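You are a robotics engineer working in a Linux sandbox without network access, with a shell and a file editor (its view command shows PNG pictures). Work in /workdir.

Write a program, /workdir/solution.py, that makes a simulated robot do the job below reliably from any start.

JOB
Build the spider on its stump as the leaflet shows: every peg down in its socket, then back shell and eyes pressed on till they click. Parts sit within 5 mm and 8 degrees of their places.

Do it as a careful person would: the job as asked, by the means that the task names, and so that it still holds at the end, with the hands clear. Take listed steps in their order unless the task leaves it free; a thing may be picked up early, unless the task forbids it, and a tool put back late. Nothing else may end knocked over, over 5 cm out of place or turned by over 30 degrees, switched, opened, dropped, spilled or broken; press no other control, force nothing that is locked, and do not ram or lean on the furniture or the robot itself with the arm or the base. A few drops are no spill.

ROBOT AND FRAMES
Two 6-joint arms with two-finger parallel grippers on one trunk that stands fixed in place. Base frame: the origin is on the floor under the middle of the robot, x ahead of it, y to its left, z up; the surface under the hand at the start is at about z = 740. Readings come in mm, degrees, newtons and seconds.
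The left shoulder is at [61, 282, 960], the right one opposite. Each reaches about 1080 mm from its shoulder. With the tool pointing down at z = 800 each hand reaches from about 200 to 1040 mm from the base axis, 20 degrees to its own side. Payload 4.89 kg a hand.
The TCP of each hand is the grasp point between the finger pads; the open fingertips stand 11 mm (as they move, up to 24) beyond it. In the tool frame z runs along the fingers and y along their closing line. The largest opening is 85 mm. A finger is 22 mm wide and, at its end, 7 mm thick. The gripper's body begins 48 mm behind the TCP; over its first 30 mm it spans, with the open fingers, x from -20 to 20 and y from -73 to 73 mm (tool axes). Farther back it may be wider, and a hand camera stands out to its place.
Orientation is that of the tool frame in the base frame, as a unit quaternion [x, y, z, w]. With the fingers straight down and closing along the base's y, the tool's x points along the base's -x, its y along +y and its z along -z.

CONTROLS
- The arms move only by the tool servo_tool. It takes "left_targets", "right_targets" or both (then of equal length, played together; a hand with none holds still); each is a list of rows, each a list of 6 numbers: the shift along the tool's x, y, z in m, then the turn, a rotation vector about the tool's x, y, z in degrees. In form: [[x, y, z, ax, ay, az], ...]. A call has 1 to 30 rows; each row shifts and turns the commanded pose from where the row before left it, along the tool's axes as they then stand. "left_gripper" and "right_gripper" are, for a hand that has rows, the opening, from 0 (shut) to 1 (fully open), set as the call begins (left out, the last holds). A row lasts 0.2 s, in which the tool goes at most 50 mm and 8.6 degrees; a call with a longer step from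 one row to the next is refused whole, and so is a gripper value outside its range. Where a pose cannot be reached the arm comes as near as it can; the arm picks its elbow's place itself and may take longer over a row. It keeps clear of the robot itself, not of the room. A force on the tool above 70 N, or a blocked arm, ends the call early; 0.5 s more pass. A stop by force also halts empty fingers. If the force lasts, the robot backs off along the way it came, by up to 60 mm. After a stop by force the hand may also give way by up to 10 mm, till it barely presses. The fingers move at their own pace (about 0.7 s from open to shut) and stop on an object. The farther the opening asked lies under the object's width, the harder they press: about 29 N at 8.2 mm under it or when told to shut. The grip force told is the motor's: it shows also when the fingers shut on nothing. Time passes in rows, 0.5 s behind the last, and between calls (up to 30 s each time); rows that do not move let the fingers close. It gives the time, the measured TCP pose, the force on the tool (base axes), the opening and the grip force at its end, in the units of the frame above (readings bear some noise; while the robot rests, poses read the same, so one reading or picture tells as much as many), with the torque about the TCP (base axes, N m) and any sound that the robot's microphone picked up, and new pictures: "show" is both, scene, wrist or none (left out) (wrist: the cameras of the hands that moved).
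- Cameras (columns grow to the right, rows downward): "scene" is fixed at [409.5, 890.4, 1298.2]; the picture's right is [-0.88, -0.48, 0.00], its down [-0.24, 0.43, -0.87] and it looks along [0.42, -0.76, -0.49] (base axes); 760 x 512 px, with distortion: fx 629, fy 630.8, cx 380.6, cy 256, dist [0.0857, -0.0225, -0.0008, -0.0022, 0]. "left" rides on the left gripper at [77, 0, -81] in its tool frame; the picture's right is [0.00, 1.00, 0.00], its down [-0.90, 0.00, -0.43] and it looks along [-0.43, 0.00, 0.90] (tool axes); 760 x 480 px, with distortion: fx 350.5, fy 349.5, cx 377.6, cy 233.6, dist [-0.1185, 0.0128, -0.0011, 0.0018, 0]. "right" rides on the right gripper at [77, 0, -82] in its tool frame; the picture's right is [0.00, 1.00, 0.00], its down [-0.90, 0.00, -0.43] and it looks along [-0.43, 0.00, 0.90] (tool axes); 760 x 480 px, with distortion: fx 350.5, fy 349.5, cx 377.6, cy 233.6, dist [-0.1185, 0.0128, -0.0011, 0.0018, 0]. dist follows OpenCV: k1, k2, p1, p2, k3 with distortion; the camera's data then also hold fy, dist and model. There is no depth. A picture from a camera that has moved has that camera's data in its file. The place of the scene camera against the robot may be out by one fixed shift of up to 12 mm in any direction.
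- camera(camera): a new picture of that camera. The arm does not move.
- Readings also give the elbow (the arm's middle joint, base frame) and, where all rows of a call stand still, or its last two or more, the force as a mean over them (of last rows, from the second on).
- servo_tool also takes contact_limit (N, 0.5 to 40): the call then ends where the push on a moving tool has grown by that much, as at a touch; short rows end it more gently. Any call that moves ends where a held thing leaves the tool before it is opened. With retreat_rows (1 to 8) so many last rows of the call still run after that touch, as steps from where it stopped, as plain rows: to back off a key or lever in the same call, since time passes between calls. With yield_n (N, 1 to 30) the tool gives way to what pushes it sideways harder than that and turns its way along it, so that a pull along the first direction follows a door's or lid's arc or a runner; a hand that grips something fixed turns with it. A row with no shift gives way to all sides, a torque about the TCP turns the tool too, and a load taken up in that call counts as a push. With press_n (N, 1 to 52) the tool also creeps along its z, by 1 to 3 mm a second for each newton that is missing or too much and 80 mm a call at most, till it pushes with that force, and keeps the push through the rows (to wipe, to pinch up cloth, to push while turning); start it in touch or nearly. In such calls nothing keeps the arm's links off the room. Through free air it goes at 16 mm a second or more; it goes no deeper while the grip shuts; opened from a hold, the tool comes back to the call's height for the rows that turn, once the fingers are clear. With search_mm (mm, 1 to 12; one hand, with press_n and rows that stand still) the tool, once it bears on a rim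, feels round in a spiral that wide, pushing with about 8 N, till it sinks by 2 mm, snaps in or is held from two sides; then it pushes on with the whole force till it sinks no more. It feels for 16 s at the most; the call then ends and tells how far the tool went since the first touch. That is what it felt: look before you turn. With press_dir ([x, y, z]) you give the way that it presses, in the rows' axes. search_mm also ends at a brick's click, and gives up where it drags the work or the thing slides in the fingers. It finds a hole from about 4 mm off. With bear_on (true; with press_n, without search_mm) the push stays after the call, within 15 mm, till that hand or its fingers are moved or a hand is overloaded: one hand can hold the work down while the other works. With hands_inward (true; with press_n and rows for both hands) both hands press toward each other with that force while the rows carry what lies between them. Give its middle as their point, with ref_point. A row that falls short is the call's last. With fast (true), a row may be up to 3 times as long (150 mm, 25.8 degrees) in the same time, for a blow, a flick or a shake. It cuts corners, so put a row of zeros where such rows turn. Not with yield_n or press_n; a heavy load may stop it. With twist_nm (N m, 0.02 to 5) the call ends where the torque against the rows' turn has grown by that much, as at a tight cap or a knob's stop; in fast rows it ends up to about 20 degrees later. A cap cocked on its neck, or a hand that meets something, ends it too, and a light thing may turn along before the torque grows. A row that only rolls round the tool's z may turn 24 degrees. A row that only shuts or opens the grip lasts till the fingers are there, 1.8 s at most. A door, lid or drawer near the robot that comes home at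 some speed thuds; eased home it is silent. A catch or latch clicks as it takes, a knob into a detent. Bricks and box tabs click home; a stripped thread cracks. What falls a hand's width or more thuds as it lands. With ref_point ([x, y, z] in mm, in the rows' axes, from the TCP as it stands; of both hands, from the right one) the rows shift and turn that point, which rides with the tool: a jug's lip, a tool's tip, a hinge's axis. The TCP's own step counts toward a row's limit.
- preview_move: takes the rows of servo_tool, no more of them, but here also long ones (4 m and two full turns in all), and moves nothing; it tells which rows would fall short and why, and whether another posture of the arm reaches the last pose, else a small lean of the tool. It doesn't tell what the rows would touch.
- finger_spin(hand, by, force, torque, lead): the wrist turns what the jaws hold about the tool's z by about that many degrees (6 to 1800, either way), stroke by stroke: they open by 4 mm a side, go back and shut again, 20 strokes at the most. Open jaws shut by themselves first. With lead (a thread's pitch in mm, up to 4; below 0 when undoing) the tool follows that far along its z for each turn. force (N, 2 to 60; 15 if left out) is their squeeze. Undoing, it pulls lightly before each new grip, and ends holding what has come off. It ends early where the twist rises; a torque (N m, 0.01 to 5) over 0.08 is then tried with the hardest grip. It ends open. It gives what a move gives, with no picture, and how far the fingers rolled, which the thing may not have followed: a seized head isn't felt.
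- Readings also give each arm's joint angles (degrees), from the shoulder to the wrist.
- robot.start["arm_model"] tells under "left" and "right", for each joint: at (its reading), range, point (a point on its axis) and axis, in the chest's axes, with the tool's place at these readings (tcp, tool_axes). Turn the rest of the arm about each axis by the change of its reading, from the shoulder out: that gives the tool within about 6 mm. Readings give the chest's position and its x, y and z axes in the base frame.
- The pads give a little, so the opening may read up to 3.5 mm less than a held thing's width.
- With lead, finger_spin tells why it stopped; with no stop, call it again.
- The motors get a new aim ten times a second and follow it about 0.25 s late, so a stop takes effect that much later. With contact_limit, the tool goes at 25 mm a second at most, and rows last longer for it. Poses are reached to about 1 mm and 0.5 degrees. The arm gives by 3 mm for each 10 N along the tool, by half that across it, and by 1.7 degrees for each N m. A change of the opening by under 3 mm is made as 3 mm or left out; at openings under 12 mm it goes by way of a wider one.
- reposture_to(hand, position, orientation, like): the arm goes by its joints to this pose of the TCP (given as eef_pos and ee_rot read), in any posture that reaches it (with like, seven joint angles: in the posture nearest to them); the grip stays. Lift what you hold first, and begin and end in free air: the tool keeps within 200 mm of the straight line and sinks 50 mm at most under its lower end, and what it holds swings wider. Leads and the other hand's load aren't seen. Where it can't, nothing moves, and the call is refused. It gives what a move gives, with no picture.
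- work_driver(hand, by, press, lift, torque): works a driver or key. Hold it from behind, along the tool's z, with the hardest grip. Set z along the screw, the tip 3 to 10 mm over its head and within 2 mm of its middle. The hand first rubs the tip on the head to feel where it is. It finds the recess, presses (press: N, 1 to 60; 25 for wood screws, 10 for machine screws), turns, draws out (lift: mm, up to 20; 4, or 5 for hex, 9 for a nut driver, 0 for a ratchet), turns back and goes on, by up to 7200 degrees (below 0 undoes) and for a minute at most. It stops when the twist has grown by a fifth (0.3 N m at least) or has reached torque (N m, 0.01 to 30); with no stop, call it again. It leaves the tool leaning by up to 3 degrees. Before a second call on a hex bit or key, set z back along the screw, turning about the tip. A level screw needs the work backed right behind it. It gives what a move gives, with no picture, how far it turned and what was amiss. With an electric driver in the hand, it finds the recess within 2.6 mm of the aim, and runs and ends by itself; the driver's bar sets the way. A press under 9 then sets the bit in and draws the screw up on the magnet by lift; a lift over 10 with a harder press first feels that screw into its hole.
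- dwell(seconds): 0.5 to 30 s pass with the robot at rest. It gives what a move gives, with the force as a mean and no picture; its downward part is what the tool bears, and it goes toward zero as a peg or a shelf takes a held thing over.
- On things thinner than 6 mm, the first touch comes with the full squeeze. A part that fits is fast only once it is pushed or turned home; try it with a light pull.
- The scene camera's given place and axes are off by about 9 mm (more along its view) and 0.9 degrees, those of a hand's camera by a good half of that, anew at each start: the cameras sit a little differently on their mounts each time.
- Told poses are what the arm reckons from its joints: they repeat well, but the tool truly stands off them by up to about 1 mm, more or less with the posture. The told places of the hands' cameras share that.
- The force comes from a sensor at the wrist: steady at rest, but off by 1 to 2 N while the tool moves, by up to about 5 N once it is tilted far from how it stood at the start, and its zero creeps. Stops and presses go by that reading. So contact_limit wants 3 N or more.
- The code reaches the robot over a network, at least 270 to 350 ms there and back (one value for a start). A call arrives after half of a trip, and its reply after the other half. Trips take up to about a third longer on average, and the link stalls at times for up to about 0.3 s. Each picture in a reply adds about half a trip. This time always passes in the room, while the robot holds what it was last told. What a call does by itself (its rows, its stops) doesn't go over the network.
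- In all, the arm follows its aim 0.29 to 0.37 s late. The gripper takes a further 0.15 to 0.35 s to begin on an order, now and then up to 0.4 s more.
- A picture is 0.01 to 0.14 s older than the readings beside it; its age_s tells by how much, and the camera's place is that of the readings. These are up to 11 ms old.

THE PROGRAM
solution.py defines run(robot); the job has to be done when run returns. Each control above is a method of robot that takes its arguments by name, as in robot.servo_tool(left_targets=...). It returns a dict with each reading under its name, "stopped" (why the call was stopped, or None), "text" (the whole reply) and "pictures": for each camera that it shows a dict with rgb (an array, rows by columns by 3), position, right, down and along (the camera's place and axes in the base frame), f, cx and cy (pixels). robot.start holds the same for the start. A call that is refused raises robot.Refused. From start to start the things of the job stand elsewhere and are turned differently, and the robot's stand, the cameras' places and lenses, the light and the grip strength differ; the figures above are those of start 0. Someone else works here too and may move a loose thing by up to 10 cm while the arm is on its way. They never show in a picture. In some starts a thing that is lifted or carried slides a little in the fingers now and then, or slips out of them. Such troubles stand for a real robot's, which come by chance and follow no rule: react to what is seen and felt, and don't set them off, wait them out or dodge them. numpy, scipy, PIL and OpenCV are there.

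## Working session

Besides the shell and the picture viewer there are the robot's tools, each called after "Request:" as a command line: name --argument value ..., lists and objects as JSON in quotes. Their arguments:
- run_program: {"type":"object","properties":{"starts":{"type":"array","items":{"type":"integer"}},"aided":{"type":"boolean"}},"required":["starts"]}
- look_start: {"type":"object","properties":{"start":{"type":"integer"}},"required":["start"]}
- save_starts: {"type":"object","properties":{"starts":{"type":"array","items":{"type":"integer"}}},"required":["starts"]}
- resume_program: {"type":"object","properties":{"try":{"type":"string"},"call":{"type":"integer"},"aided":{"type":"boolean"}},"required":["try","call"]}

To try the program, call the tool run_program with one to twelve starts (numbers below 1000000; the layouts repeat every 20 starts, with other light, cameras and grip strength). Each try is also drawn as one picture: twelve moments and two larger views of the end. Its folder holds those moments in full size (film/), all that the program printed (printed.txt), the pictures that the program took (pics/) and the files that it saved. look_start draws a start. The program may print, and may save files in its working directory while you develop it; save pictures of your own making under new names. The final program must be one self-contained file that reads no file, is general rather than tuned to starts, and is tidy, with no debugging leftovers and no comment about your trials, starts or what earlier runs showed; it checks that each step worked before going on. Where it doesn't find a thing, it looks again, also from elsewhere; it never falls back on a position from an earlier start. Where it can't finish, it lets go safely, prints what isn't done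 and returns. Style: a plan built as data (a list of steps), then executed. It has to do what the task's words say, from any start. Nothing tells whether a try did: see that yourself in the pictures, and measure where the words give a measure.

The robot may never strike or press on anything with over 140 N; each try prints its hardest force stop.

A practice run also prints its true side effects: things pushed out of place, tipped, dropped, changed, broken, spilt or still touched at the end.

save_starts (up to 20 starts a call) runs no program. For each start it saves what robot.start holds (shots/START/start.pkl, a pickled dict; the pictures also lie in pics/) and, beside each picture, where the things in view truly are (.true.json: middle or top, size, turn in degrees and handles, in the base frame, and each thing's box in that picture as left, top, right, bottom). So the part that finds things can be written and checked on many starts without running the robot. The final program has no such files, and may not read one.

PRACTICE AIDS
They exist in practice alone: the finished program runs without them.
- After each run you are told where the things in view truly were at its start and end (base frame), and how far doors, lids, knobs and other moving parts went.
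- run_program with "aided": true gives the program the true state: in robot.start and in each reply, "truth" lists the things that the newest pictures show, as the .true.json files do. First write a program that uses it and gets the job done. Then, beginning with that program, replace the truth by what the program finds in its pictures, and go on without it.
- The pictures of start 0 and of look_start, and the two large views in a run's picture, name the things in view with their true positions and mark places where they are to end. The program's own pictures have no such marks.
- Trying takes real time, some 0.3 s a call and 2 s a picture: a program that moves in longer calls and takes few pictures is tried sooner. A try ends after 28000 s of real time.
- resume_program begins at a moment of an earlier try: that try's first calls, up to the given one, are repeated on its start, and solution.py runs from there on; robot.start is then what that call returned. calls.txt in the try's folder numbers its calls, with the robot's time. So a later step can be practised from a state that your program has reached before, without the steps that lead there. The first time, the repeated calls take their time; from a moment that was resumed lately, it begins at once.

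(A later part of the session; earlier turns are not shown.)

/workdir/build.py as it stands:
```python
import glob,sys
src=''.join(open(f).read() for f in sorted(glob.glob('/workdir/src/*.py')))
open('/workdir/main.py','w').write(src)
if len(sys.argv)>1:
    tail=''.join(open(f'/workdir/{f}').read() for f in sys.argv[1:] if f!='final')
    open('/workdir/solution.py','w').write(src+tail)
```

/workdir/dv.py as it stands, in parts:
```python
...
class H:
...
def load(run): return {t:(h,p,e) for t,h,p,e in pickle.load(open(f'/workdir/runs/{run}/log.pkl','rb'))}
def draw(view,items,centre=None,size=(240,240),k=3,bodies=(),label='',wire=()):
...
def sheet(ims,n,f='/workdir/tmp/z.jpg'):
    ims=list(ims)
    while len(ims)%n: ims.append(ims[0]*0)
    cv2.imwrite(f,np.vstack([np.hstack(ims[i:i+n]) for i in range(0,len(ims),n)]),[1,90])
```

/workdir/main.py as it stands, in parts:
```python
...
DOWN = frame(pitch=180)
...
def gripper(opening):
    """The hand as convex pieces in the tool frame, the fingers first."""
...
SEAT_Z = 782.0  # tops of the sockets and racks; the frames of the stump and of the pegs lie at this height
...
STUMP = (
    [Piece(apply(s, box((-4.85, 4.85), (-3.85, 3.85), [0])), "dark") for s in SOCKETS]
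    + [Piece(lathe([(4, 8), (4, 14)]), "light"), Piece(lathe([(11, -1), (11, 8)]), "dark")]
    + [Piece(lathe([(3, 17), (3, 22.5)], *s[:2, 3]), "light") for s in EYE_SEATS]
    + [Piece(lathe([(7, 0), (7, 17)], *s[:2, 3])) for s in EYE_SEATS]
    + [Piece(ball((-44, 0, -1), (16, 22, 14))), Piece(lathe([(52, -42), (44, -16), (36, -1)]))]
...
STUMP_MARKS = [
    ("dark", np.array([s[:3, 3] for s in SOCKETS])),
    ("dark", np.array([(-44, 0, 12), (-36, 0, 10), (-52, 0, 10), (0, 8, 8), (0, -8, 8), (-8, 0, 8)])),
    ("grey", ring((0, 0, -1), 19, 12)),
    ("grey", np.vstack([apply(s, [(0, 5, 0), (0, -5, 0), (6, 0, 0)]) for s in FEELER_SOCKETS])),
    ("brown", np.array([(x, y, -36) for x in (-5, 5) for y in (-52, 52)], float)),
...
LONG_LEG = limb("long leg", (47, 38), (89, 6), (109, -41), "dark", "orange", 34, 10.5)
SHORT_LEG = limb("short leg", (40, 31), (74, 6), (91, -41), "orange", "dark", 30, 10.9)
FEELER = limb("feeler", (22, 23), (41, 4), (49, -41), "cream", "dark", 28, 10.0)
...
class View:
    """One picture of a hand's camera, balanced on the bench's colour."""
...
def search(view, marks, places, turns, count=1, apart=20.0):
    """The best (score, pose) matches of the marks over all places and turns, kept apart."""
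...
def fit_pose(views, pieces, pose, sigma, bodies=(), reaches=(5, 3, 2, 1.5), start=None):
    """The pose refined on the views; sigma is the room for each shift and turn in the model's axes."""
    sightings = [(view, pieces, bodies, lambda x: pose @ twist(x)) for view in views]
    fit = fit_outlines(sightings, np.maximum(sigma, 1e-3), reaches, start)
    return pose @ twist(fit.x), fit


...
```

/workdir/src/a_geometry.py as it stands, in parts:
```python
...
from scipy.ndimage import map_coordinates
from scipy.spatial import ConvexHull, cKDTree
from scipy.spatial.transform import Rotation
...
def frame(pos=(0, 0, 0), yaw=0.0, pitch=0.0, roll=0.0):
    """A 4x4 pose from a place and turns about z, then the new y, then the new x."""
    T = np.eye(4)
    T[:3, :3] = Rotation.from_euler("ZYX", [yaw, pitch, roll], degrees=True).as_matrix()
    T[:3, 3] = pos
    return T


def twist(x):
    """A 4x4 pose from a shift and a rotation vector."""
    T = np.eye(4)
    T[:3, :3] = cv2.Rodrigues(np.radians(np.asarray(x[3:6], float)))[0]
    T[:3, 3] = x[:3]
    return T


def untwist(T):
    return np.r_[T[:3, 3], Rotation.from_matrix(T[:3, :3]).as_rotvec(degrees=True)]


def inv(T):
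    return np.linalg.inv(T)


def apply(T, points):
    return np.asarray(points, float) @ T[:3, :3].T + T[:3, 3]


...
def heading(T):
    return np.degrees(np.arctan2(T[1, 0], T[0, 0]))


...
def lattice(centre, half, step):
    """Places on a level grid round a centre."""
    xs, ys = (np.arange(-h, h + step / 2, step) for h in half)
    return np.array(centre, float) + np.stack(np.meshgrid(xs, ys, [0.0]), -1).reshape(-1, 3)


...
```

```bash
cd /workdir; grep -v '^look' runs/007_start7/dev.txt | awk 'NR<8 || /skip|!/' | cut -c1-200; grep '^look' runs/007_start7/dev.txt | awk 'NR%3==0' | cut -c1-140; python3 - <<'E'
from dv import *
L=load('007_start7')
for t,(h,p,e) in L.items():
    if t.startswith(('eye','shell')): print(t,[x['centre'] for x in e['truth'] if 'eye' in x['name']])
E
```

```text
(np.float64(766.3158872594083), np.float64(-14.765044477812243), np.float64(14.765044477812243)) [14.8, 55.9, 0.0, 40.4, 96.2, 90.0, 14.8]
(np.float64(767.2683258310199), np.float64(-14.477928426473811), np.float64(14.477928426473811)) [14.6, 61.3, 0.0, 40.1, 101.2, 90.0, 14.5]
(np.float64(608.2277778479955), np.float64(-18.297236989192243), np.float64(15.155748524900499)) [18.3, 46.3, 0.0, 83.8, 163.6, 100.1, 15.2]
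(np.float64(713.9037951336655), np.float64(-12.38659849086016), np.float64(102.38659849086015)) [12.6, 51.7, 0.0, 58.6, 110.6, 90.5, 102.8]
skip calleft4 (np.float64(801.0903434625926), np.float64(-24.169232942728655), np.float64(118.71613581549745))
(np.float64(747.6956554814747), np.float64(-17.907782092635532), np.float64(-72.09221790736446)) [17.9, 57.6, 0.0, 47.3, 104.7, 89.7, -72.4]
(np.float64(676.149811043764), np.float64(-5.113869203354522), np.float64(-83.76521433354847)) [5.2, 49.9, 0.0, 68.1, 121.4, 55.2, -83.9]
skip calleft9 (np.float64(819.420099326032), np.float64(-13.664464271515888), np.float64(13.46448416177906))
skip calright0 (np.float64(836.9687522628498), np.float64(24.14698789630947), np.float64(-24.14698789630947))
skip calright1 (np.float64(837.9872144473355), np.float64(23.721750141032008), np.float64(-23.72175014103201))
skip calright3 (np.float64(826.6456505930863), np.float64(27.106412539420717), np.float64(62.89358746057927))
skip calright6 (np.float64(895.2626264284006), np.float64(32.40269886687947), np.float64(-127.768802872458))
skip calright8 (np.float64(809.304757574195), np.float64(24.039676897938087), np.float64(116.30716974400352))
skip calright9 (np.float64(886.2264443309936), np.float64(22.504875124808237), np.float64(-22.196387985315397))
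   ! 275.2 ['stopped in row 5 (left hand): the force on the tool changed by as much as w'] [827.05, 345.53, 816.73] [1.2, 0.6, 0.6] 10.8
   ! 307.3 ['stopped in row 5 (left hand): the force on the tool changed by as much as w'] [819.51, 300.57, 811.46] [0.7, -0.3, 0.8] 10.8
   ! 340.1 ['stopped in row 5 (left hand): the force on the tool changed by as much as w'] [801.58, 255.37, 809.64] [0.4, 0.2, 1.0] 10.0
   ! 364.8 ['stops so far: 1, the hardest at 70 N', 'stopped in row 7 (right hand): the force on the tool passed its limit at 70 N (the readings are from after the stop) (hand on the other arm); the c
look calleft2 left 10.5 [812.35, 76.26, 858.22] off [-0.65, 0.26, -0.33, 0.23, 0.14, -0.06] w 85.2
look calleft6 left 26.8 [815.05, 78.92, 857.77] off [-0.18, 0.05, -0.12, 0.09, 0.06, 0.09] w 85.2
look calleft10 left 53.6 [808.51, 82.89, 871.99] off [-0.72, 0.28, 0.37, 0.17, 0.21, -0.03] w 85.2
look calright4 right 72.4 [814.5, 72.44, 857.96] off [0.25, 0.5, -0.64, -0.15, 0.18, -0.21] w 85.2
look calright10 right 94.3 [808.35, 69.38, 872.84] off [-1.21, 0.02, -0.32, 0.15, 0.08, 0.09] w 85.2
look rack1 left 113.9 [809.35, 240.43, 863.73] off [-0.23, 0.65, 0.47, 0.09, 0.07, -0.06] w 85.2
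look rack4 left 127.6 [820.05, 317.59, 862.95] off [0.36, -0.05, 0.75, 0.05, -0.21, 0.13] w 85.2
look rack7 left 141.5 [819.62, 372.11, 868.57] off [-0.87, 0.38, 0.48, 0.05, -0.04, 0.12] w 85.2
look rack10 left 161.3 [789.11, 409.3, 873.12] off [0.18, -0.41, -0.08, 0.01, -0.16, -0.01] w 85.2
look rack13 left 174.0 [804.3, 506.11, 872.89] off [-0.29, 0.11, -0.71, -0.06, 0.26, -0.02] w 85.2
look rack16 left 187.1 [792.59, 493.34, 869.25] off [-0.62, -0.24, -0.25, -0.13, 0.23, -0.09] w 85.2
look shell1 right 199.9 [661.23, -151.84, 822.24] off [-0.73, 0.16, 0.25, 0.03, -0.12, 0.08] w 85.2
look eye2 right 213.4 [756.22, -410.2, 816.08] off [0.01, -0.2, -0.41, -0.07, 0.05, -0.0] w 85.2
look shell4 right 234.3 [643.66, -151.7, 823.97] off [-0.8, -0.34, 0.89, -0.15, -0.04, -0.33] w 85.2
look longclosed left 249.2 [826.9, 346.53, 816.62] off [0.1, 0.53, -0.62, 0.01, 0.14, -0.03] w 10.8
look longside2 right 265.0 [676.96, 106.8, 966.59] off [0.16, -0.16, 0.22, 0.06, -0.0, 0.12] w 85.2
look shortclosed left 283.3 [819.95, 300.33, 811.75] off [0.05, -0.67, 0.25, -0.31, 0.04, 0.01] w 10.8
look shortside2 right 297.2 [684.32, 106.86, 970.68] off [-0.04, -0.4, 0.43, 0.09, -0.1, 0.08] w 85.2
look feelerclosed left 315.4 [801.65, 255.41, 809.75] off [0.35, -0.59, 0.25, -0.15, -0.11, 0.07] w 10.0
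look feelerside2 right 329.4 [701.46, 106.28, 972.82] off [0.3, -0.11, -0.52, -0.12, 0.09, -0.21] w 85.2
look abdclosed left 350.0 [830.91, 506.35, 798.22] off [-0.91, 0.35, -0.22, 0.15, 0.13, -0.42] w 47.5
shell0 [[770.0, -410.0, 748.0], [993.0, -254.0, 748.0]]
eye0 [[770.0, -410.0, 748.0], [993.0, -254.0, 748.0]]
shell1 [[770.0, -410.0, 748.0], [993.0, -254.0, 748.0]]
eye1 [[784.0, -485.0, 748.0], [993.0, -254.0, 748.0]]
shell2 [[784.0, -485.0, 748.0], [993.0, -254.0, 748.0]]
eye2 [[784.0, -485.0, 748.0], [993.0, -254.0, 748.0]]
shell3 [[784.0, -485.0, 748.0], [993.0, -254.0, 748.0]]
eye3 [[784.0, -485.0, 748.0], [993.0, -254.0, 748.0]]
shell4 [[784.0, -485.0, 748.0], [993.0, -254.0, 748.0]]
eye4 [[784.0, -485.0, 748.0], [993.0, -254.0, 748.0]]
```

```bash
cd /workdir; cat > src/e_calib.py <<'E'


def locate_stump(view, guess):
    """The stump as this one picture has it, starting from a guess that is good to some 15 mm."""
    turns = [frame(yaw=heading(guess) + a) for a in (-6, -3, 0, 3, 6)]
    (_, pose), = search(view, STUMP_MARKS, lattice(guess[:3, 3], (18, 18), 1.5), turns)
    return fit_pose([view], STUMP, pose, (3, 3, 6, 0.5, 0.5, 3), reaches=(5, 4, 3, 2, 1.5))


def solve_mount(hand, views, poses):
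    """Set the camera's true mount and the stump's pose from the poses that single views gave."""
    seen = [inv(view.pose) @ pose for view, pose in zip(views, poses)]
    stump = frame((*np.mean([p[:2, 3] for p in poses], 0), SEAT_Z), heading(poses[0]))

    def unpack(x):
        return twist(x[:6]), stump @ frame(x[6:9], x[9])

    def misses(x):
        mount, pose = unpack(x)
        out = [untwist(inv(pose) @ view.told @ mount @ s) / (0.25, 0.25, 0.3, 0.3, 0.3, 0.15)
               for view, s in zip(views, seen)]
        return np.concatenate(out + [x / (8, 8, 8, 1, 1, 1, 50, 50, 1.0, 5)])

    result = least_squares(misses, np.zeros(10), loss="soft_l1")
    hand.mount, hand.stump = unpack(result.x)
    return np.sqrt(np.mean(result.fun ** 2))
E
sed -i 's/^from scipy.spatial import ConvexHull/from scipy.optimize import least_squares\nfrom scipy.spatial import ConvexHull/' src/a_geometry.py; python3 build.py
cat > t2.py <<'E'
from dv import *
L=load('007_start7');M={}
for hn in('left','right'):
    h=H();tags=[t for t in L if t.startswith('cal'+hn)]
    views=[View(L[t][1],h,85) for t in tags];g=frame((826,76,782))
    for it in range(2):
        R=[locate_stump(v,g) for v in views]
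        e=solve_mount(h,views,[r[0] for r in R]);g=h.stump
        print(hn,untwist(h.mount),untwist(h.stump),e)
    for t,v in zip(tags,views):
        p,f=fit_pose([v],STUMP,h.stump,(2,2,2,.01,.01,1),reaches=(3,2,1.5));print(t,untwist(inv(h.stump)@p),round(f.support,2))
    M[hn]=(h.mount,h.stump)
pickle.dump(M,open('tmp/m7.pkl','wb'))
h={k:H(untwist(v[0])) for k,v in M.items()}
ims=[]
for n,g in(('long',(47,34)),('short',(40,30)),('feeler',(22,28)),('abd',(40,16))):
    t=n+'side';v=View(L[t][1],h['right'],85);tool=View(L[n+'held'][1],h['left'],10).tool
    K={'long':LONG_LEG,'short':SHORT_LEG,'feeler':FEELER,'abd':FEELER}[n]
    p=tool@DOWN@frame((-g[0],0,-g[1]))
    ims.append(draw(v,[(K.pieces,p)] if n!='abd' else [],apply(p,[40,0,10]),(340,220),2,wire=[(gripper(10.5 if n!='abd' else 47.5)[:6],tool)]))
for t in('shell2','eye0'):
    ims.append(draw(View(L[t][1],h['right'],85),[],(644,-152,755) if t[0]=='s' else (770,-410,748),(170,110),4))
sheet(ims,2)
E
python3 t2.py
```

```text
left [-0.17  3.13 -2.32 -0.24 -0.31 -0.06] [824.46  76.34 782.04   0.     0.    -0.05] 7.458942633170963
left [ 0.21  2.89 -2.37 -0.32 -0.44 -0.07] [824.47  76.28 781.96   0.     0.    -0.13] 5.944953998686048
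calleft0 [-0.15  0.13 -0.05 -0.   -0.   -0.03] 0.98
calleft1 [ 0.03 -0.21 -0.16 -0.   -0.    0.02] 0.99
calleft2 [-0.27  0.06 -0.01  0.    0.    0.02] 0.95
calleft3 [ 0.05 -0.13 -0.04  0.    0.    0.01] 0.99
calleft5 [-0.14  0.11  0.18 -0.    0.    0.03] 0.99
calleft6 [-0.24 -0.04 -0.04  0.    0.    0.05] 0.94
calleft7 [0.02 0.09 0.04 0.   0.   0.04] 1.0
calleft8 [-0.07  0.11  0.16 -0.    0.    0.02] 0.96
calleft10 [ 0.01  0.01 -0.39  0.    0.    0.05] 0.96
calleft11 [ 0.03 -0.03  0.07 -0.    0.   -0.07] 0.9
right [ 0.47  1.94 -2.17 -0.06 -0.44 -0.46] [824.72  75.74 783.11   0.     0.     0.12] 0.5106942430318061
right [ 0.77  1.96 -2.26 -0.08 -0.54 -0.54] [824.71  75.73 783.21   0.     0.     0.16] 0.5083696212040201
calright2 [-0.12  0.13  0.25 -0.    0.   -0.02] 0.89
calright4 [-0.11  0.01  0.04 -0.    0.    0.07] 0.84
calright5 [-0.23  0.08  0.15 -0.   -0.   -0.04] 0.99
calright7 [ 0.1   0.01 -0.02 -0.   -0.   -0.  ] 0.96
calright10 [ 0.24  0.01 -0.11 -0.   -0.   -0.09] 0.82
calright11 [ 0.16 -0.14 -0.11  0.   -0.    0.02] 0.91
```

View /workdir/tmp/z.jpg

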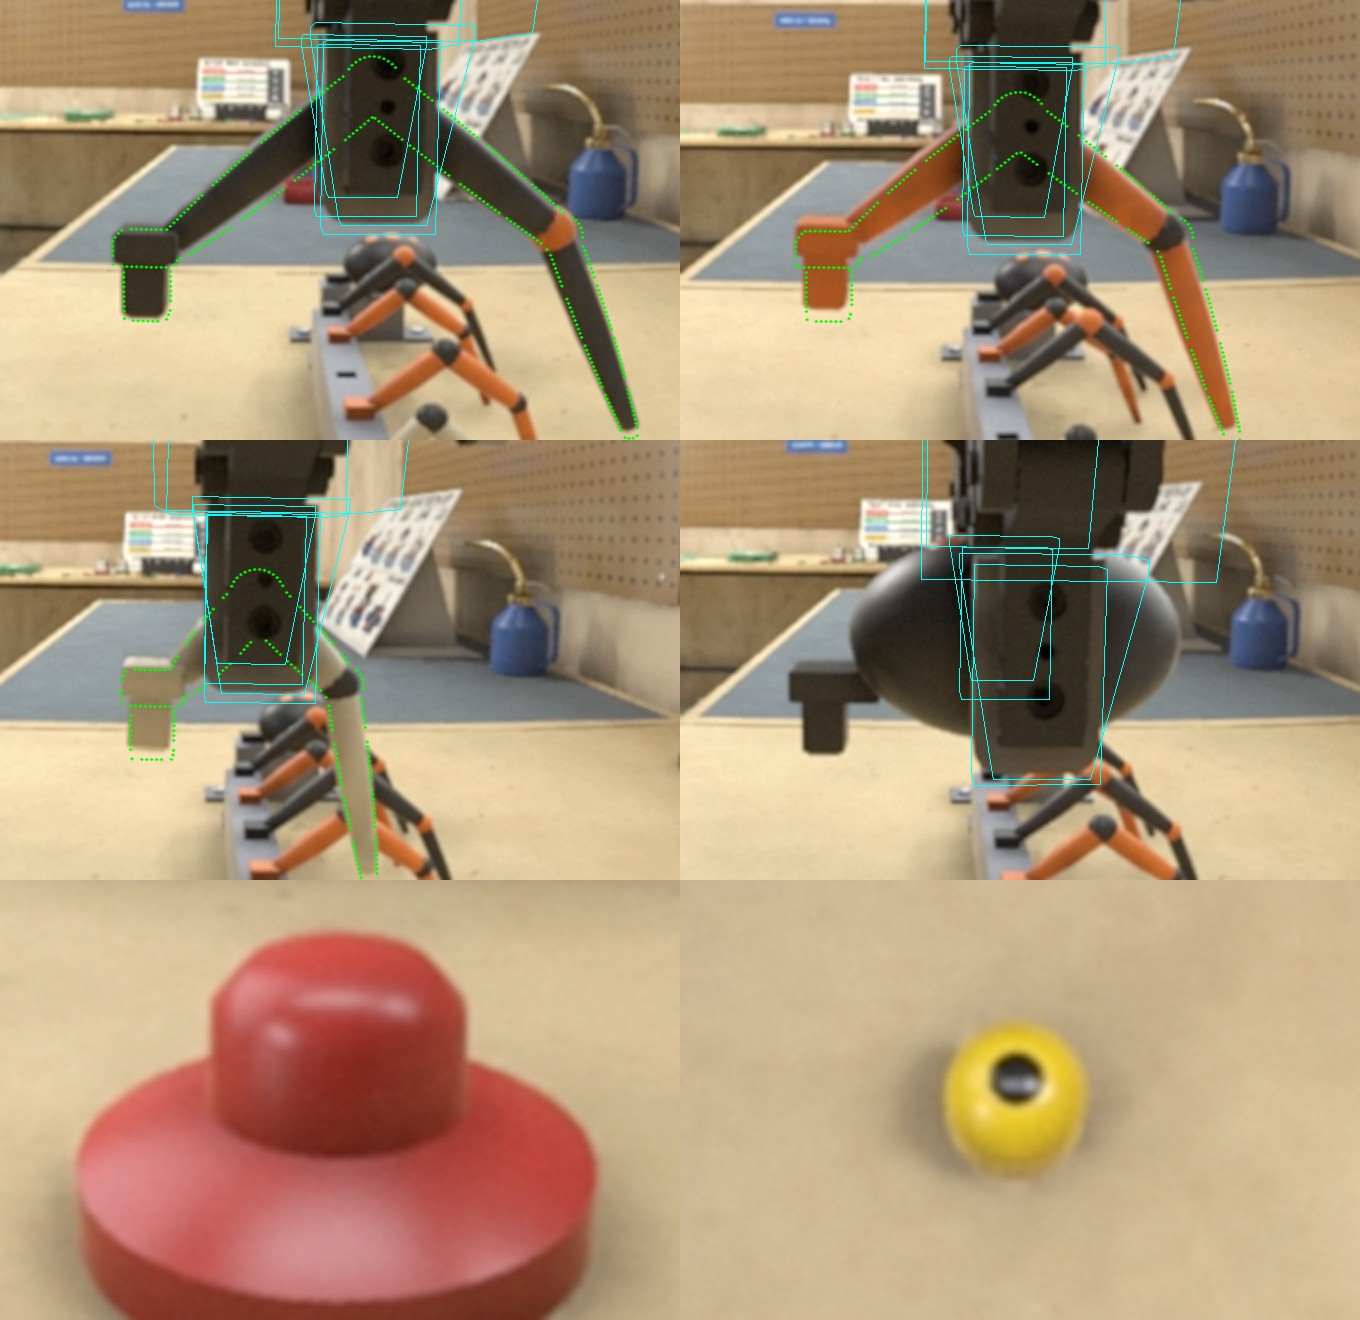

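```bash
cd /workdir && ls -la && ls src && wc -l src/*.py && cat build.py && cat src/a_geometry.py
```

```text
total 152
drwxr-xr-x  8 agent agent  4096 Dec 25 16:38 .
drwxr-xr-x 22 root  root   4096 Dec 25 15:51 ..
-rw-r--r--  1 agent agent  1872 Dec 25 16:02 ba0.py
-rw-r--r--  1 agent agent   288 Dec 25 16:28 build.py
-rw-r--r--  1 agent agent   503 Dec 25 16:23 cmp.py
-rw-r--r--  1 agent agent  1307 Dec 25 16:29 dbg.py
-rw-r--r--  1 agent agent  1523 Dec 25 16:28 dv.py
-rw-r--r--  1 agent agent  1739 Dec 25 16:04 edge.py
-rw-r--r--  1 agent agent  2336 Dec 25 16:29 exp1.py
-rw-r--r--  1 agent agent  2373 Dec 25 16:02 geo.py
-rw-r--r--  1 agent agent  1964 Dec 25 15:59 lib0.py
-rw-r--r--  1 agent agent   789 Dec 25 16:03 m1.py
-rw-r--r--  1 agent agent   963 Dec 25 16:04 m2.py
-rw-r--r--  1 agent agent  1433 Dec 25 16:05 m3.py
-rw-r--r--  1 agent agent 26011 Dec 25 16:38 main.py
drwxr-xr-x  2 agent agent  4096 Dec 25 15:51 pics
drwxr-xr-x  9 agent agent  4096 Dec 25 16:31 runs
drwxr-xr-x 22 agent agent  4096 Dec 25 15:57 shots
-rw-r--r--  1 agent agent   483 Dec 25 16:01 show.py
-rw-r--r--  1 agent agent 28430 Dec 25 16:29 solution.py
drwxr-xr-x  2 agent agent  4096 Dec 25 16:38 src
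drwxr-xr-x  3 agent agent  4096 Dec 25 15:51 start0
-rw-r--r--  1 agent agent   957 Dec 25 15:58 survey.py
-rw-r--r--  1 agent agent  1400 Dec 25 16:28 t1.py
-rw-r--r--  1 agent agent  1235 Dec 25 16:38 t2.py
drwxr-xr-x  2 agent agent  4096 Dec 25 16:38 tmp
a_geometry.py
b_models.py
c_vision.py
d_hand.py
e_calib.py
  140 src/a_geometry.py
   97 src/b_models.py
  212 src/c_vision.py
  116 src/d_hand.py
   26 src/e_calib.py
  591 total
import glob,sys
src=''.join(open(f).read() for f in sorted(glob.glob('/workdir/src/*.py')))
open('/workdir/main.py','w').write(src)
if len(sys.argv)>1:
    tail=''.join(open(f'/workdir/{f}').read() for f in sys.argv[1:] if f!='final')
    open('/workdir/solution.py','w').write(src+tail)
import itertools
from collections import namedtuple

import cv2
import numpy as np
from scipy.ndimage import map_coordinates
from scipy.optimize import least_squares
from scipy.spatial import ConvexHull, cKDTree
from scipy.spatial.transform import Rotation


# ---------------------------------------------------------------- geometry

def frame(pos=(0, 0, 0), yaw=0.0, pitch=0.0, roll=0.0):
    """A 4x4 pose from a place and turns about z, then the new y, then the new x."""
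    T = np.eye(4)
    T[:3, :3] = Rotation.from_euler("ZYX", [yaw, pitch, roll], degrees=True).as_matrix()
    T[:3, 3] = pos
    return T


def twist(x):
    """A 4x4 pose from a shift and a rotation vector."""
    T = np.eye(4)
    T[:3, :3] = cv2.Rodrigues(np.radians(np.asarray(x[3:6], float)))[0]
    T[:3, 3] = x[:3]
    return T


def untwist(T):
    return np.r_[T[:3, 3], Rotation.from_matrix(T[:3, :3]).as_rotvec(degrees=True)]


def inv(T):
    return np.linalg.inv(T)


def apply(T, points):
    return np.asarray(points, float) @ T[:3, :3].T + T[:3, 3]


def shifted(T, x=0.0, y=0.0, z=0.0):
    """The pose T moved along the base axes."""
    return frame((x, y, z)) @ T


def heading(T):
    return np.degrees(np.arctan2(T[1, 0], T[0, 0]))


def tilt(T):
    return np.degrees(np.arccos(np.clip(T[2, 2], -1, 1)))


def wrap(angle):
    return (angle + 180.0) % 360.0 - 180.0


def norm(v):
    return np.linalg.norm(v, axis=-1)


def ramp(v, low, high):
    return np.clip((v - low) / (high - low), 0, 1)


def lattice(centre, half, step):
    """Places on a level grid round a centre."""
    xs, ys = (np.arange(-h, h + step / 2, step) for h in half)
    return np.array(centre, float) + np.stack(np.meshgrid(xs, ys, [0.0]), -1).reshape(-1, 3)


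# ---------------------------------------------------------------- shapes

def ball(centre, radii, n=160):
    k = np.arange(n) + 0.5
    z, turn = 1 - 2 * k / n, k * np.pi * (3 - 5 ** 0.5)
    s = np.sqrt(1 - z * z)
    return np.array(centre) + np.c_[s * np.cos(turn), s * np.sin(turn), z] * radii


def ring(centre, radius, n=32):
    turn = np.arange(n) * 2 * np.pi / n
    return np.array(centre) + radius * np.c_[np.cos(turn), np.sin(turn), 0 * turn]


def lathe(profile, x=0.0, y=0.0, n=32):
    """An upright round body from (radius, height) pairs."""
    return np.vstack([ring((x, y, z), r, n) for r, z in profile])


def rod(start, end, radii):
    """A round bar between two (x, z) places, its radii spread evenly along it."""
    dx, dz = np.subtract(end, start)
    heights = np.linspace(0, np.hypot(dx, dz), len(radii))
    along = frame((start[0], 0, start[1]), pitch=np.degrees(np.arctan2(dx, dz)))
    return apply(along, lathe(zip(radii, heights), n=24))


def box(xs, ys, zs, rounding=0.0):
    if not rounding:
        return np.array(list(itertools.product(xs, ys, zs)), float)
    core = box(*[(lo + rounding, hi - rounding) for lo, hi in (xs, ys, zs)])
    caps = np.array([d for d in itertools.product((-1, 0, 1), repeat=3) if any(d)])
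    return (core[:, None] + rounding * caps / norm(caps)[:, None]).reshape(-1, 3)


class Piece:
    """A convex body. Its tone names the colour step at its outline; a flat piece hides nothing."""

    def __init__(self, points, tone=None):
        self.tone, self.planes = tone, None
        if np.ptp(points[:, 2]) > 0:
            hull = ConvexHull(points)
            points, self.planes = points[hull.vertices], np.unique(hull.equations.round(5), axis=0)
        self.points = points
        self.centre = (points.min(0) + points.max(0)) / 2
        self.radius = norm(points - self.centre).max()

    def hides(self, points, eye, margin):
        """Which of the lines from the points to the eye pass through the piece."""
        hidden = np.zeros(len(points), bool)
        if self.planes is None:
            return hidden
        way = eye - points
        near = norm(np.cross(self.centre - points, way)) < (self.radius + 2 * margin) * norm(way)
        out = points[near] @ self.planes[:, :3].T + self.planes[:, 3] - margin
        rate = way[near] @ self.planes[:, :3].T + 1e-12
        enter = np.where(rate < 0, -out / rate, 0).max(1, initial=0)
        leave = np.where(rate > 0, -out / rate, 1).min(1, initial=1)
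        hidden[near] = enter < leave
        return hidden

    def gap(self, points):
        """A lower bound on each point's distance from the piece, below zero inside it."""
        gap = norm(points - self.centre) - self.radius
        near = gap < 30
        if self.planes is not None:
            gap[near] = np.maximum(gap[near], (points[near] @ self.planes[:, :3].T + self.planes[:, 3]).max(1))
        return gap
```

```bash
cd /workdir && cat src/b_models.py src/c_vision.py
```

```text
# ---------------------------------------------------------------- the robot's hand

DOWN = frame(pitch=180)
CAMERA_ON_TOOL = frame((77, 0, -82), pitch=-25.46) @ frame(yaw=90)
FINGER_PIECES = 6


def fingertip(opening):
    """How far the fingertips stand beyond the TCP."""
    return np.sqrt(57.15 ** 2 - (opening / 2 - 5) ** 2) - 32.3


def gripper(opening):
    """The hand as convex pieces in the tool frame, the fingers first."""
    half, tip = opening / 2, fingertip(opening)
    finger = [
        box((-11, 11), (half, half + 7), (tip - 37.5, tip)),
        np.vstack([box((-8, 8), (half + 7, half + 12), (tip - 4, tip - 3)),
                   box((-14, 14), (half + 7, half + 20), (tip - 40, tip - 38))]),
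        np.vstack([box((-20, 20), (half + 1, half + 31), (tip - 50, tip - 38)),
                   box((-20, 20), (6, min(half + 55, 73)), (-90, -72))]),
    ]
    body = [box((-40, 40), (-45, 45), (-250, -80)), box((-57, -25), (-25, 25), (-120, -80)),
            box((40, 94), (-22, 22), (-125, -78))]
    return [Piece(p) for p in finger + [p * (1, -1, 1) for p in finger] + body]


# ---------------------------------------------------------------- the kit

BENCH_Z = 740.0
SEAT_Z = 782.0  # tops of the sockets and racks; the frames of the stump and of the pegs lie at this height
PEG_LENGTH = 12.0


def socket(x, y, yaw):
    return frame((x, y, 0), yaw)


def leg_socket(yaw):
    return frame(yaw=yaw) @ frame((30, 0, 0))


ABDOMEN_SOCKETS = [socket(31, 0, 0)]
LONG_SOCKETS = [leg_socket(a) for a in (42, -42, 138, -138)]
SHORT_SOCKETS = [leg_socket(a) for a in (74, -74, 106, -106)]
FEELER_SOCKETS = [socket(-72, 17, 174), socket(-72, -17, -174)]
SOCKETS = ABDOMEN_SOCKETS + LONG_SOCKETS + SHORT_SOCKETS + FEELER_SOCKETS
SHELL_SEATS = [frame((0, 0, 8))]
EYE_SEATS = [frame((-46, 12.5, 17)), frame((-46, -12.5, 17))]

STUMP = (
    [Piece(apply(s, box((-4.85, 4.85), (-3.85, 3.85), [0])), "dark") for s in SOCKETS]
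    + [Piece(lathe([(4, 8), (4, 14)]), "light"), Piece(lathe([(11, -1), (11, 8)]), "dark")]
    + [Piece(lathe([(3, 17), (3, 22.5)], *s[:2, 3]), "light") for s in EYE_SEATS]
    + [Piece(lathe([(7, 0), (7, 17)], *s[:2, 3])) for s in EYE_SEATS]
    + [Piece(ball((-44, 0, -1), (16, 22, 14))), Piece(lathe([(52, -42), (44, -16), (36, -1)]))]
)
STUMP_MARKS = [
    ("dark", np.array([s[:3, 3] for s in SOCKETS])),
    ("dark", np.array([(-44, 0, 12), (-36, 0, 10), (-52, 0, 10), (0, 8, 8), (0, -8, 8), (-8, 0, 8)])),
    ("grey", ring((0, 0, -1), 19, 12)),
    ("grey", np.vstack([apply(s, [(0, 5, 0), (0, -5, 0), (6, 0, 0)]) for s in FEELER_SOCKETS])),
    ("brown", np.array([(x, y, -36) for x in (-5, 5) for y in (-52, 52)], float)),
    ("bench", ring((0, 0, -42), 100, 12)),
]

Kind = namedtuple("Kind", "name pieces marks grasp width opening")


def limb(name, knee, ankle, foot, tone, joint, grasp_z, width):
    """A leg or feeler in the frame of its peg: x runs out along it, z up."""
    hip = (5.5, 3.5)
    pieces = [
        Piece(box((-6.5, 6.5), (-5, 5), (0, 6), 0.8), tone),
        Piece(box((-4.5, 4.5), (-3.5, 3.5), (-PEG_LENGTH, 0), 0.6), tone),
        Piece(rod(hip, knee, (3.4, 4.7, 5.3, 5.4, 5.2)), tone),
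        Piece(rod(knee, ankle, (5.2, 5.2, 5.0, 4.6, 4.0)), tone),
        Piece(rod(ankle, foot, (3.6, 3.6, 3.3, 2.7, 1.7)), tone),
        Piece(ball((knee[0], 0, knee[1]), 6.0), joint),
        Piece(ball((ankle[0], 0, ankle[1]), 4.5), joint),
    ]

    def line(start, end, y=0.0):
        return np.array([(x, y, z) for x, z in np.linspace(start, end, 5)[1:4]])

    marks = [(tone, np.vstack([line(hip, knee), box((-3, 3), (-2.5, 2.5), [6])])),
             (tone, np.vstack([line(knee, ankle)[1:], line(ankle, foot)])),
             (joint, box((knee[0] - 2, knee[0] + 2), (-2.5, 2.5), [knee[1] + 3])),
             ("bench", np.vstack([line(knee, ankle, y) for y in (-13, 13)]))]
    return Kind(name, pieces, marks, (knee[0], 0, grasp_z), width, 24.0)


LONG_LEG = limb("long leg", (47, 38), (89, 6), (109, -41), "dark", "orange", 34, 10.5)
SHORT_LEG = limb("short leg", (40, 31), (74, 6), (91, -41), "orange", "dark", 30, 10.9)
FEELER = limb("feeler", (22, 23), (41, 4), (49, -41), "cream", "dark", 28, 10.0)


# ---------------------------------------------------------------- pictures

BENCH_RGB = np.array([200.0, 175.0, 132.0])
STEPS = {  # the colour mix that falls when one leaves a piece of that tone
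    "dark": (-0.4, -0.4, -0.2), "light": (0.35, 0.35, 0.3), "cream": (0.3, 0.4, 0.3),
    "orange": (0.8, -0.4, -0.4), "red": (0.8, -0.9, 0.0), "yellow": (0.4, 0.4, -1.0),
}


class View:
    """One picture of a hand's camera, balanced on the bench's colour."""

    def __init__(self, picture, hand, opening):
        self.hand, self.lens = hand, picture
        self.told = np.eye(4)
        u, _, vt = np.linalg.svd(np.stack([picture[k] for k in ("right", "down", "along")], 1))
        self.told[:3, :3], self.told[:3, 3] = u @ vt, picture["position"]
        self.tool = self.told @ inv(CAMERA_ON_TOOL)
        self.fingers = (gripper(opening)[:FINGER_PIECES], self.tool)
        self.rgb = picture["rgb"].astype(np.float32)
        self.rgb *= (BENCH_RGB / self.bench_colour()).astype(np.float32)
        self.classes, self.steps = None, {}

    @property
    def pose(self):
        return self.told @ self.hand.mount

    def bench_colour(self):
        rgb = self.rgb[::4, ::4].reshape(-1, 3)
        r, g, b = rgb.T + 1
        tan = (g > 90) & (r / g > 1.0) & (r / g < 1.3) & (b / g > 0.6) & (b / g < 0.86)
        return np.median(rgb[tan], axis=0) if tan.sum() > 500 else BENCH_RGB

    def pixels(self, points, pose=None):
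        """Where points in the base frame show in the picture."""
        q = apply(inv(self.pose if pose is None else pose), points)
        depth = np.maximum(q[..., 2], 1e-3)
        x, y = np.clip(q[..., 0] / depth, -2, 2), np.clip(q[..., 1] / depth, -2, 2)
        k1, k2, p1, p2, k3 = self.lens["dist"]
        r2 = x * x + y * y
        gain = 1 + r2 * (k1 + r2 * (k2 + r2 * k3))
        u = x * gain + 2 * p1 * x * y + p2 * (r2 + 2 * x * x)
        v = y * gain + 2 * p2 * x * y + p1 * (r2 + 2 * y * y)
        return np.stack([self.lens["f"] * u + self.lens["cx"], self.lens["fy"] * v + self.lens["cy"]], -1)

    def covers(self, pixels, border=0):
        size = np.array(self.rgb.shape[1::-1])
        return ((pixels >= border) & (pixels <= size - 1 - border)).all(-1)

    def colour_class(self, name):
        """A map of how well each pixel matches a named colour."""
        if self.classes is None:
            r, g, b = cv2.split(cv2.GaussianBlur(self.rgb, (0, 0), 0.8))
            warm, tan, bright = (r - g) / (r + g + 12), (g - b) / (g + b + 12), (r + g + b) / BENCH_RGB.sum()
            plain = ramp(warm, 0.2, 0.13) * ramp(tan, 0.3, 0.22)
            self.classes = {
                "orange": ramp(warm, 0.16, 0.26) * ramp(tan, 0.14, 0.24) * ramp(r, 60, 100),
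                "red": ramp(warm, 0.25, 0.4) * ramp(tan, 0.24, 0.12),
                "yellow": ramp(tan, 0.26, 0.4) * ramp(warm, 0.22, 0.15),
                "brown": ramp(warm, 0.1, 0.15) * ramp(bright, 0.75, 0.6),
                "dark": ramp(bright, 0.58, 0.4) * plain,
                "grey": ramp(tan, 0.12, 0.08) * ramp(bright, 0.3, 0.45) * ramp(bright, 1.15, 1.0) * plain,
                "steel": ramp(tan, 0.05, 0.0) * ramp(bright, 0.3, 0.45) * plain,
                "cream": ramp(bright, 0.6, 0.85) * ramp(tan, 0.0, 0.04) * ramp(tan, 0.17, 0.11) * plain,
                "bench": ramp(bright, 0.35, 0.5) * ramp(tan, 0.075, 0.105) * ramp(tan, 0.28, 0.22)
                * ramp(warm, 0.16, 0.12),
            }
        return self.classes[name]

    def shows(self, name, points):
        """How well the picture has that colour at the points; 0 outside it."""
        pixels = self.pixels(points)
        image = self.colour_class(name)
        u, v = np.rint(pixels[..., 0]).astype(int), np.rint(pixels[..., 1]).astype(int)
        return image[v.clip(0, image.shape[0] - 1), u.clip(0, image.shape[1] - 1)] * self.covers(pixels)

    def step_image(self, tone):
        if tone not in self.steps:
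            self.steps[tone] = cv2.GaussianBlur(self.rgb @ np.float32(STEPS[tone]), (0, 0), 0.7)
        return self.steps[tone]

    def hidden(self, points, bodies, margin=0.8):
        """Which points lie behind the fingers or behind one of the (pieces, pose) bodies."""
        hidden = np.zeros(len(points), bool)
        for pieces, pose in [self.fingers, *bodies]:
            local, eye = apply(inv(pose), points), apply(inv(pose), self.pose[:3, 3])
            for piece in pieces:
                hidden |= piece.hides(local, eye, margin)
        return hidden


def colour_score(view, marks, poses):
    """For each pose, how well the picture shows the model's (colour, points) marks."""
    score = np.ones(len(poses))
    for name, points in marks:
        placed = np.einsum("nij,kj->nki", poses[:, :3, :3], points) + poses[:, None, :3, 3]
        score *= 0.05 + 0.95 * view.shows(name, placed).mean(1)
    return score ** (1 / len(marks))


def search(view, marks, places, turns, count=1, apart=20.0):
    """The best (score, pose) matches of the marks over all places and turns, kept apart."""
    best, poses = np.zeros(len(places)), np.zeros((len(places), 4, 4))
    for turn in turns:
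        trial = np.tile(turn, (len(places), 1, 1))
        trial[:, :3, 3] += places
        score = colour_score(view, marks, trial)
        better = score > best
        best[better], poses[better] = score[better], trial[better]
    found = []
    for _ in range(count):
        k = best.argmax()
        top = (best >= 0.97 * best[k]) & (norm(places - places[k]) < apart / 2)
        found.append((best[k], shifted(poses[k], *(places[top].mean(0) - places[k]))))
        best = np.where(norm(places - places[k]) < apart, 0, best)
    return found


# ---------------------------------------------------------------- fitting outlines

Edges = namedtuple("Edges", "points pixels normals weights expected")
Fit = namedtuple("Fit", "x support spread")


def outline(view, pieces, pose, bodies):
    """Points on the pieces' visible outlines (model frame), their outward pixel normals and tones."""
    seen_from = inv(view.pose) @ pose
    points, normals, tones, owners = [], [], [], []
    for k, piece in enumerate(pieces):
        q = apply(seen_from, piece.points)
        if piece.tone is None or q[:, 2].min() < 20:
            continue
        flat = view.lens["f"] * q[:, :2] / q[:, 2:]
        order = cv2.convexHull(flat.astype(np.float32), returnPoints=False).ravel()
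        order = np.r_[order, order[0]]
        lengths = norm(np.diff(flat[order], axis=0))
        run = np.r_[0, np.cumsum(lengths)]
        at = np.arange(1.0, run[-1], 2.5)
        side = np.searchsorted(run, at) - 1
        keep = (lengths[side] < 10) | (np.minimum(at - run[side], run[side + 1] - at) > 2)
        at, side = at[keep], side[keep]
        start, way = piece.points[order[side]], piece.points[order[side + 1]] - piece.points[order[side]]
        here = start + way * ((at - run[side]) / lengths[side])[:, None]
        along = view.pixels(apply(pose, here + 0.01 * way)) - view.pixels(apply(pose, here))
        points.append(here)
        normals.append(np.c_[along[:, 1], -along[:, 0]] / (norm(along)[:, None] + 1e-12))
        tones += [piece.tone] * len(here)
        owners += [k] * len(here)
    if not points:
        return np.zeros((0, 3)), np.zeros((0, 2)), np.array([])
    points, normals, tones, owners = np.vstack(points), np.vstack(normals), np.array(tones), np.array(owners)
    placed = apply(pose, points)
    seen = view.covers(view.pixels(placed), 10) & ~view.hidden(placed, bodies)
    eye = inv(seen_from)[:3, 3]
    for k, piece in enumerate(pieces):
        seen &= ~piece.hides(points, eye, 0.3) | (owners == k)
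    return points[seen], normals[seen], tones[seen]


def find_edges(view, pieces, pose, bodies, reach):
    """For each outline point, the colour step of its kind within reach pixels along its normal."""
    points, normals, tones = outline(view, pieces, pose, bodies)
    pixels = view.pixels(apply(pose, points))
    offsets = np.arange(-reach - 1, reach + 1.1, 0.5)
    lines = pixels[:, None] + offsets[None, :, None] * normals[:, None]
    profile = np.zeros(lines.shape[:2])
    for tone in set(tones):
        mine = tones == tone
        profile[mine] = map_coordinates(view.step_image(tone), [lines[mine, :, 1], lines[mine, :, 0]],
                                        order=1, mode="nearest")
    fall, offsets = profile[:, :-2] - profile[:, 2:], offsets[1:-1]
    before, mid, after = fall[:, :-2], fall[:, 1:-1], fall[:, 2:]
    peaks = np.where((mid >= before) & (mid > after) & (mid > 2.5), mid, 0)
    rows, k = np.arange(len(points)), (np.sqrt(peaks) / (1 + (offsets[1:-1] / reach) ** 2)).argmax(1)
    before, mid, after, found = before[rows, k], mid[rows, k], after[rows, k], peaks[rows, k] > 0
    offset = offsets[k + 1] + 0.25 * (before - after) / np.minimum(before - 2 * mid + after, -1e-6)
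    return Edges(points[found], (pixels + offset[:, None] * normals)[found], normals[found],
                 np.minimum(mid[found] / 12, 1), len(points))


def fit_outlines(sightings, sigma, reaches, start=None):
    """Least squares of outline misses. A sighting is (view, pieces, bodies, place), where
    place(x) gives the model's pose as that view's told camera would see it; sigma is the prior on x."""
    sigma = np.asarray(sigma, float)
    x = np.zeros(len(sigma)) if start is None else np.array(start, float)
    for reach in reaches:
        edges = [find_edges(view, pieces, place(x), bodies, reach) for view, pieces, bodies, place in sightings]
        weights = np.concatenate([e.weights for e in edges])

        def misses(y):
            return np.concatenate([((view.pixels(apply(place(y), e.points)) - e.pixels) * e.normals).sum(1)
                                   for (view, _, _, place), e in zip(sightings, edges)])

        miss = misses(x)
        slope = np.stack([(misses(x + 0.01 * d) - miss) / 0.01 for d in np.eye(len(x))], 1)
        change = np.zeros(len(x))
        for scale in np.geomspace(reach, 0.25 * reach, 6):
            trust = weights / (1 + ((miss + slope @ change) / scale) ** 2) ** 2
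            normal = slope.T @ (slope * trust[:, None]) + np.diag(sigma ** -2.0)
            change = -np.linalg.solve(normal, slope.T @ (trust * miss) + x / sigma ** 2)
        x = x + change
    support = (abs(misses(x)) < 0.8).sum() / max(sum(e.expected for e in edges), 20)
    return Fit(x, support, np.sqrt(np.diag(np.linalg.inv(normal))))


def fit_pose(views, pieces, pose, sigma, bodies=(), reaches=(5, 3, 2, 1.5), start=None):
    """The pose refined on the views; sigma is the room for each shift and turn in the model's axes."""
    sightings = [(view, pieces, bodies, lambda x: pose @ twist(x)) for view in views]
    fit = fit_outlines(sightings, np.maximum(sigma, 1e-3), reaches, start)
    return pose @ twist(fit.x), fit
```

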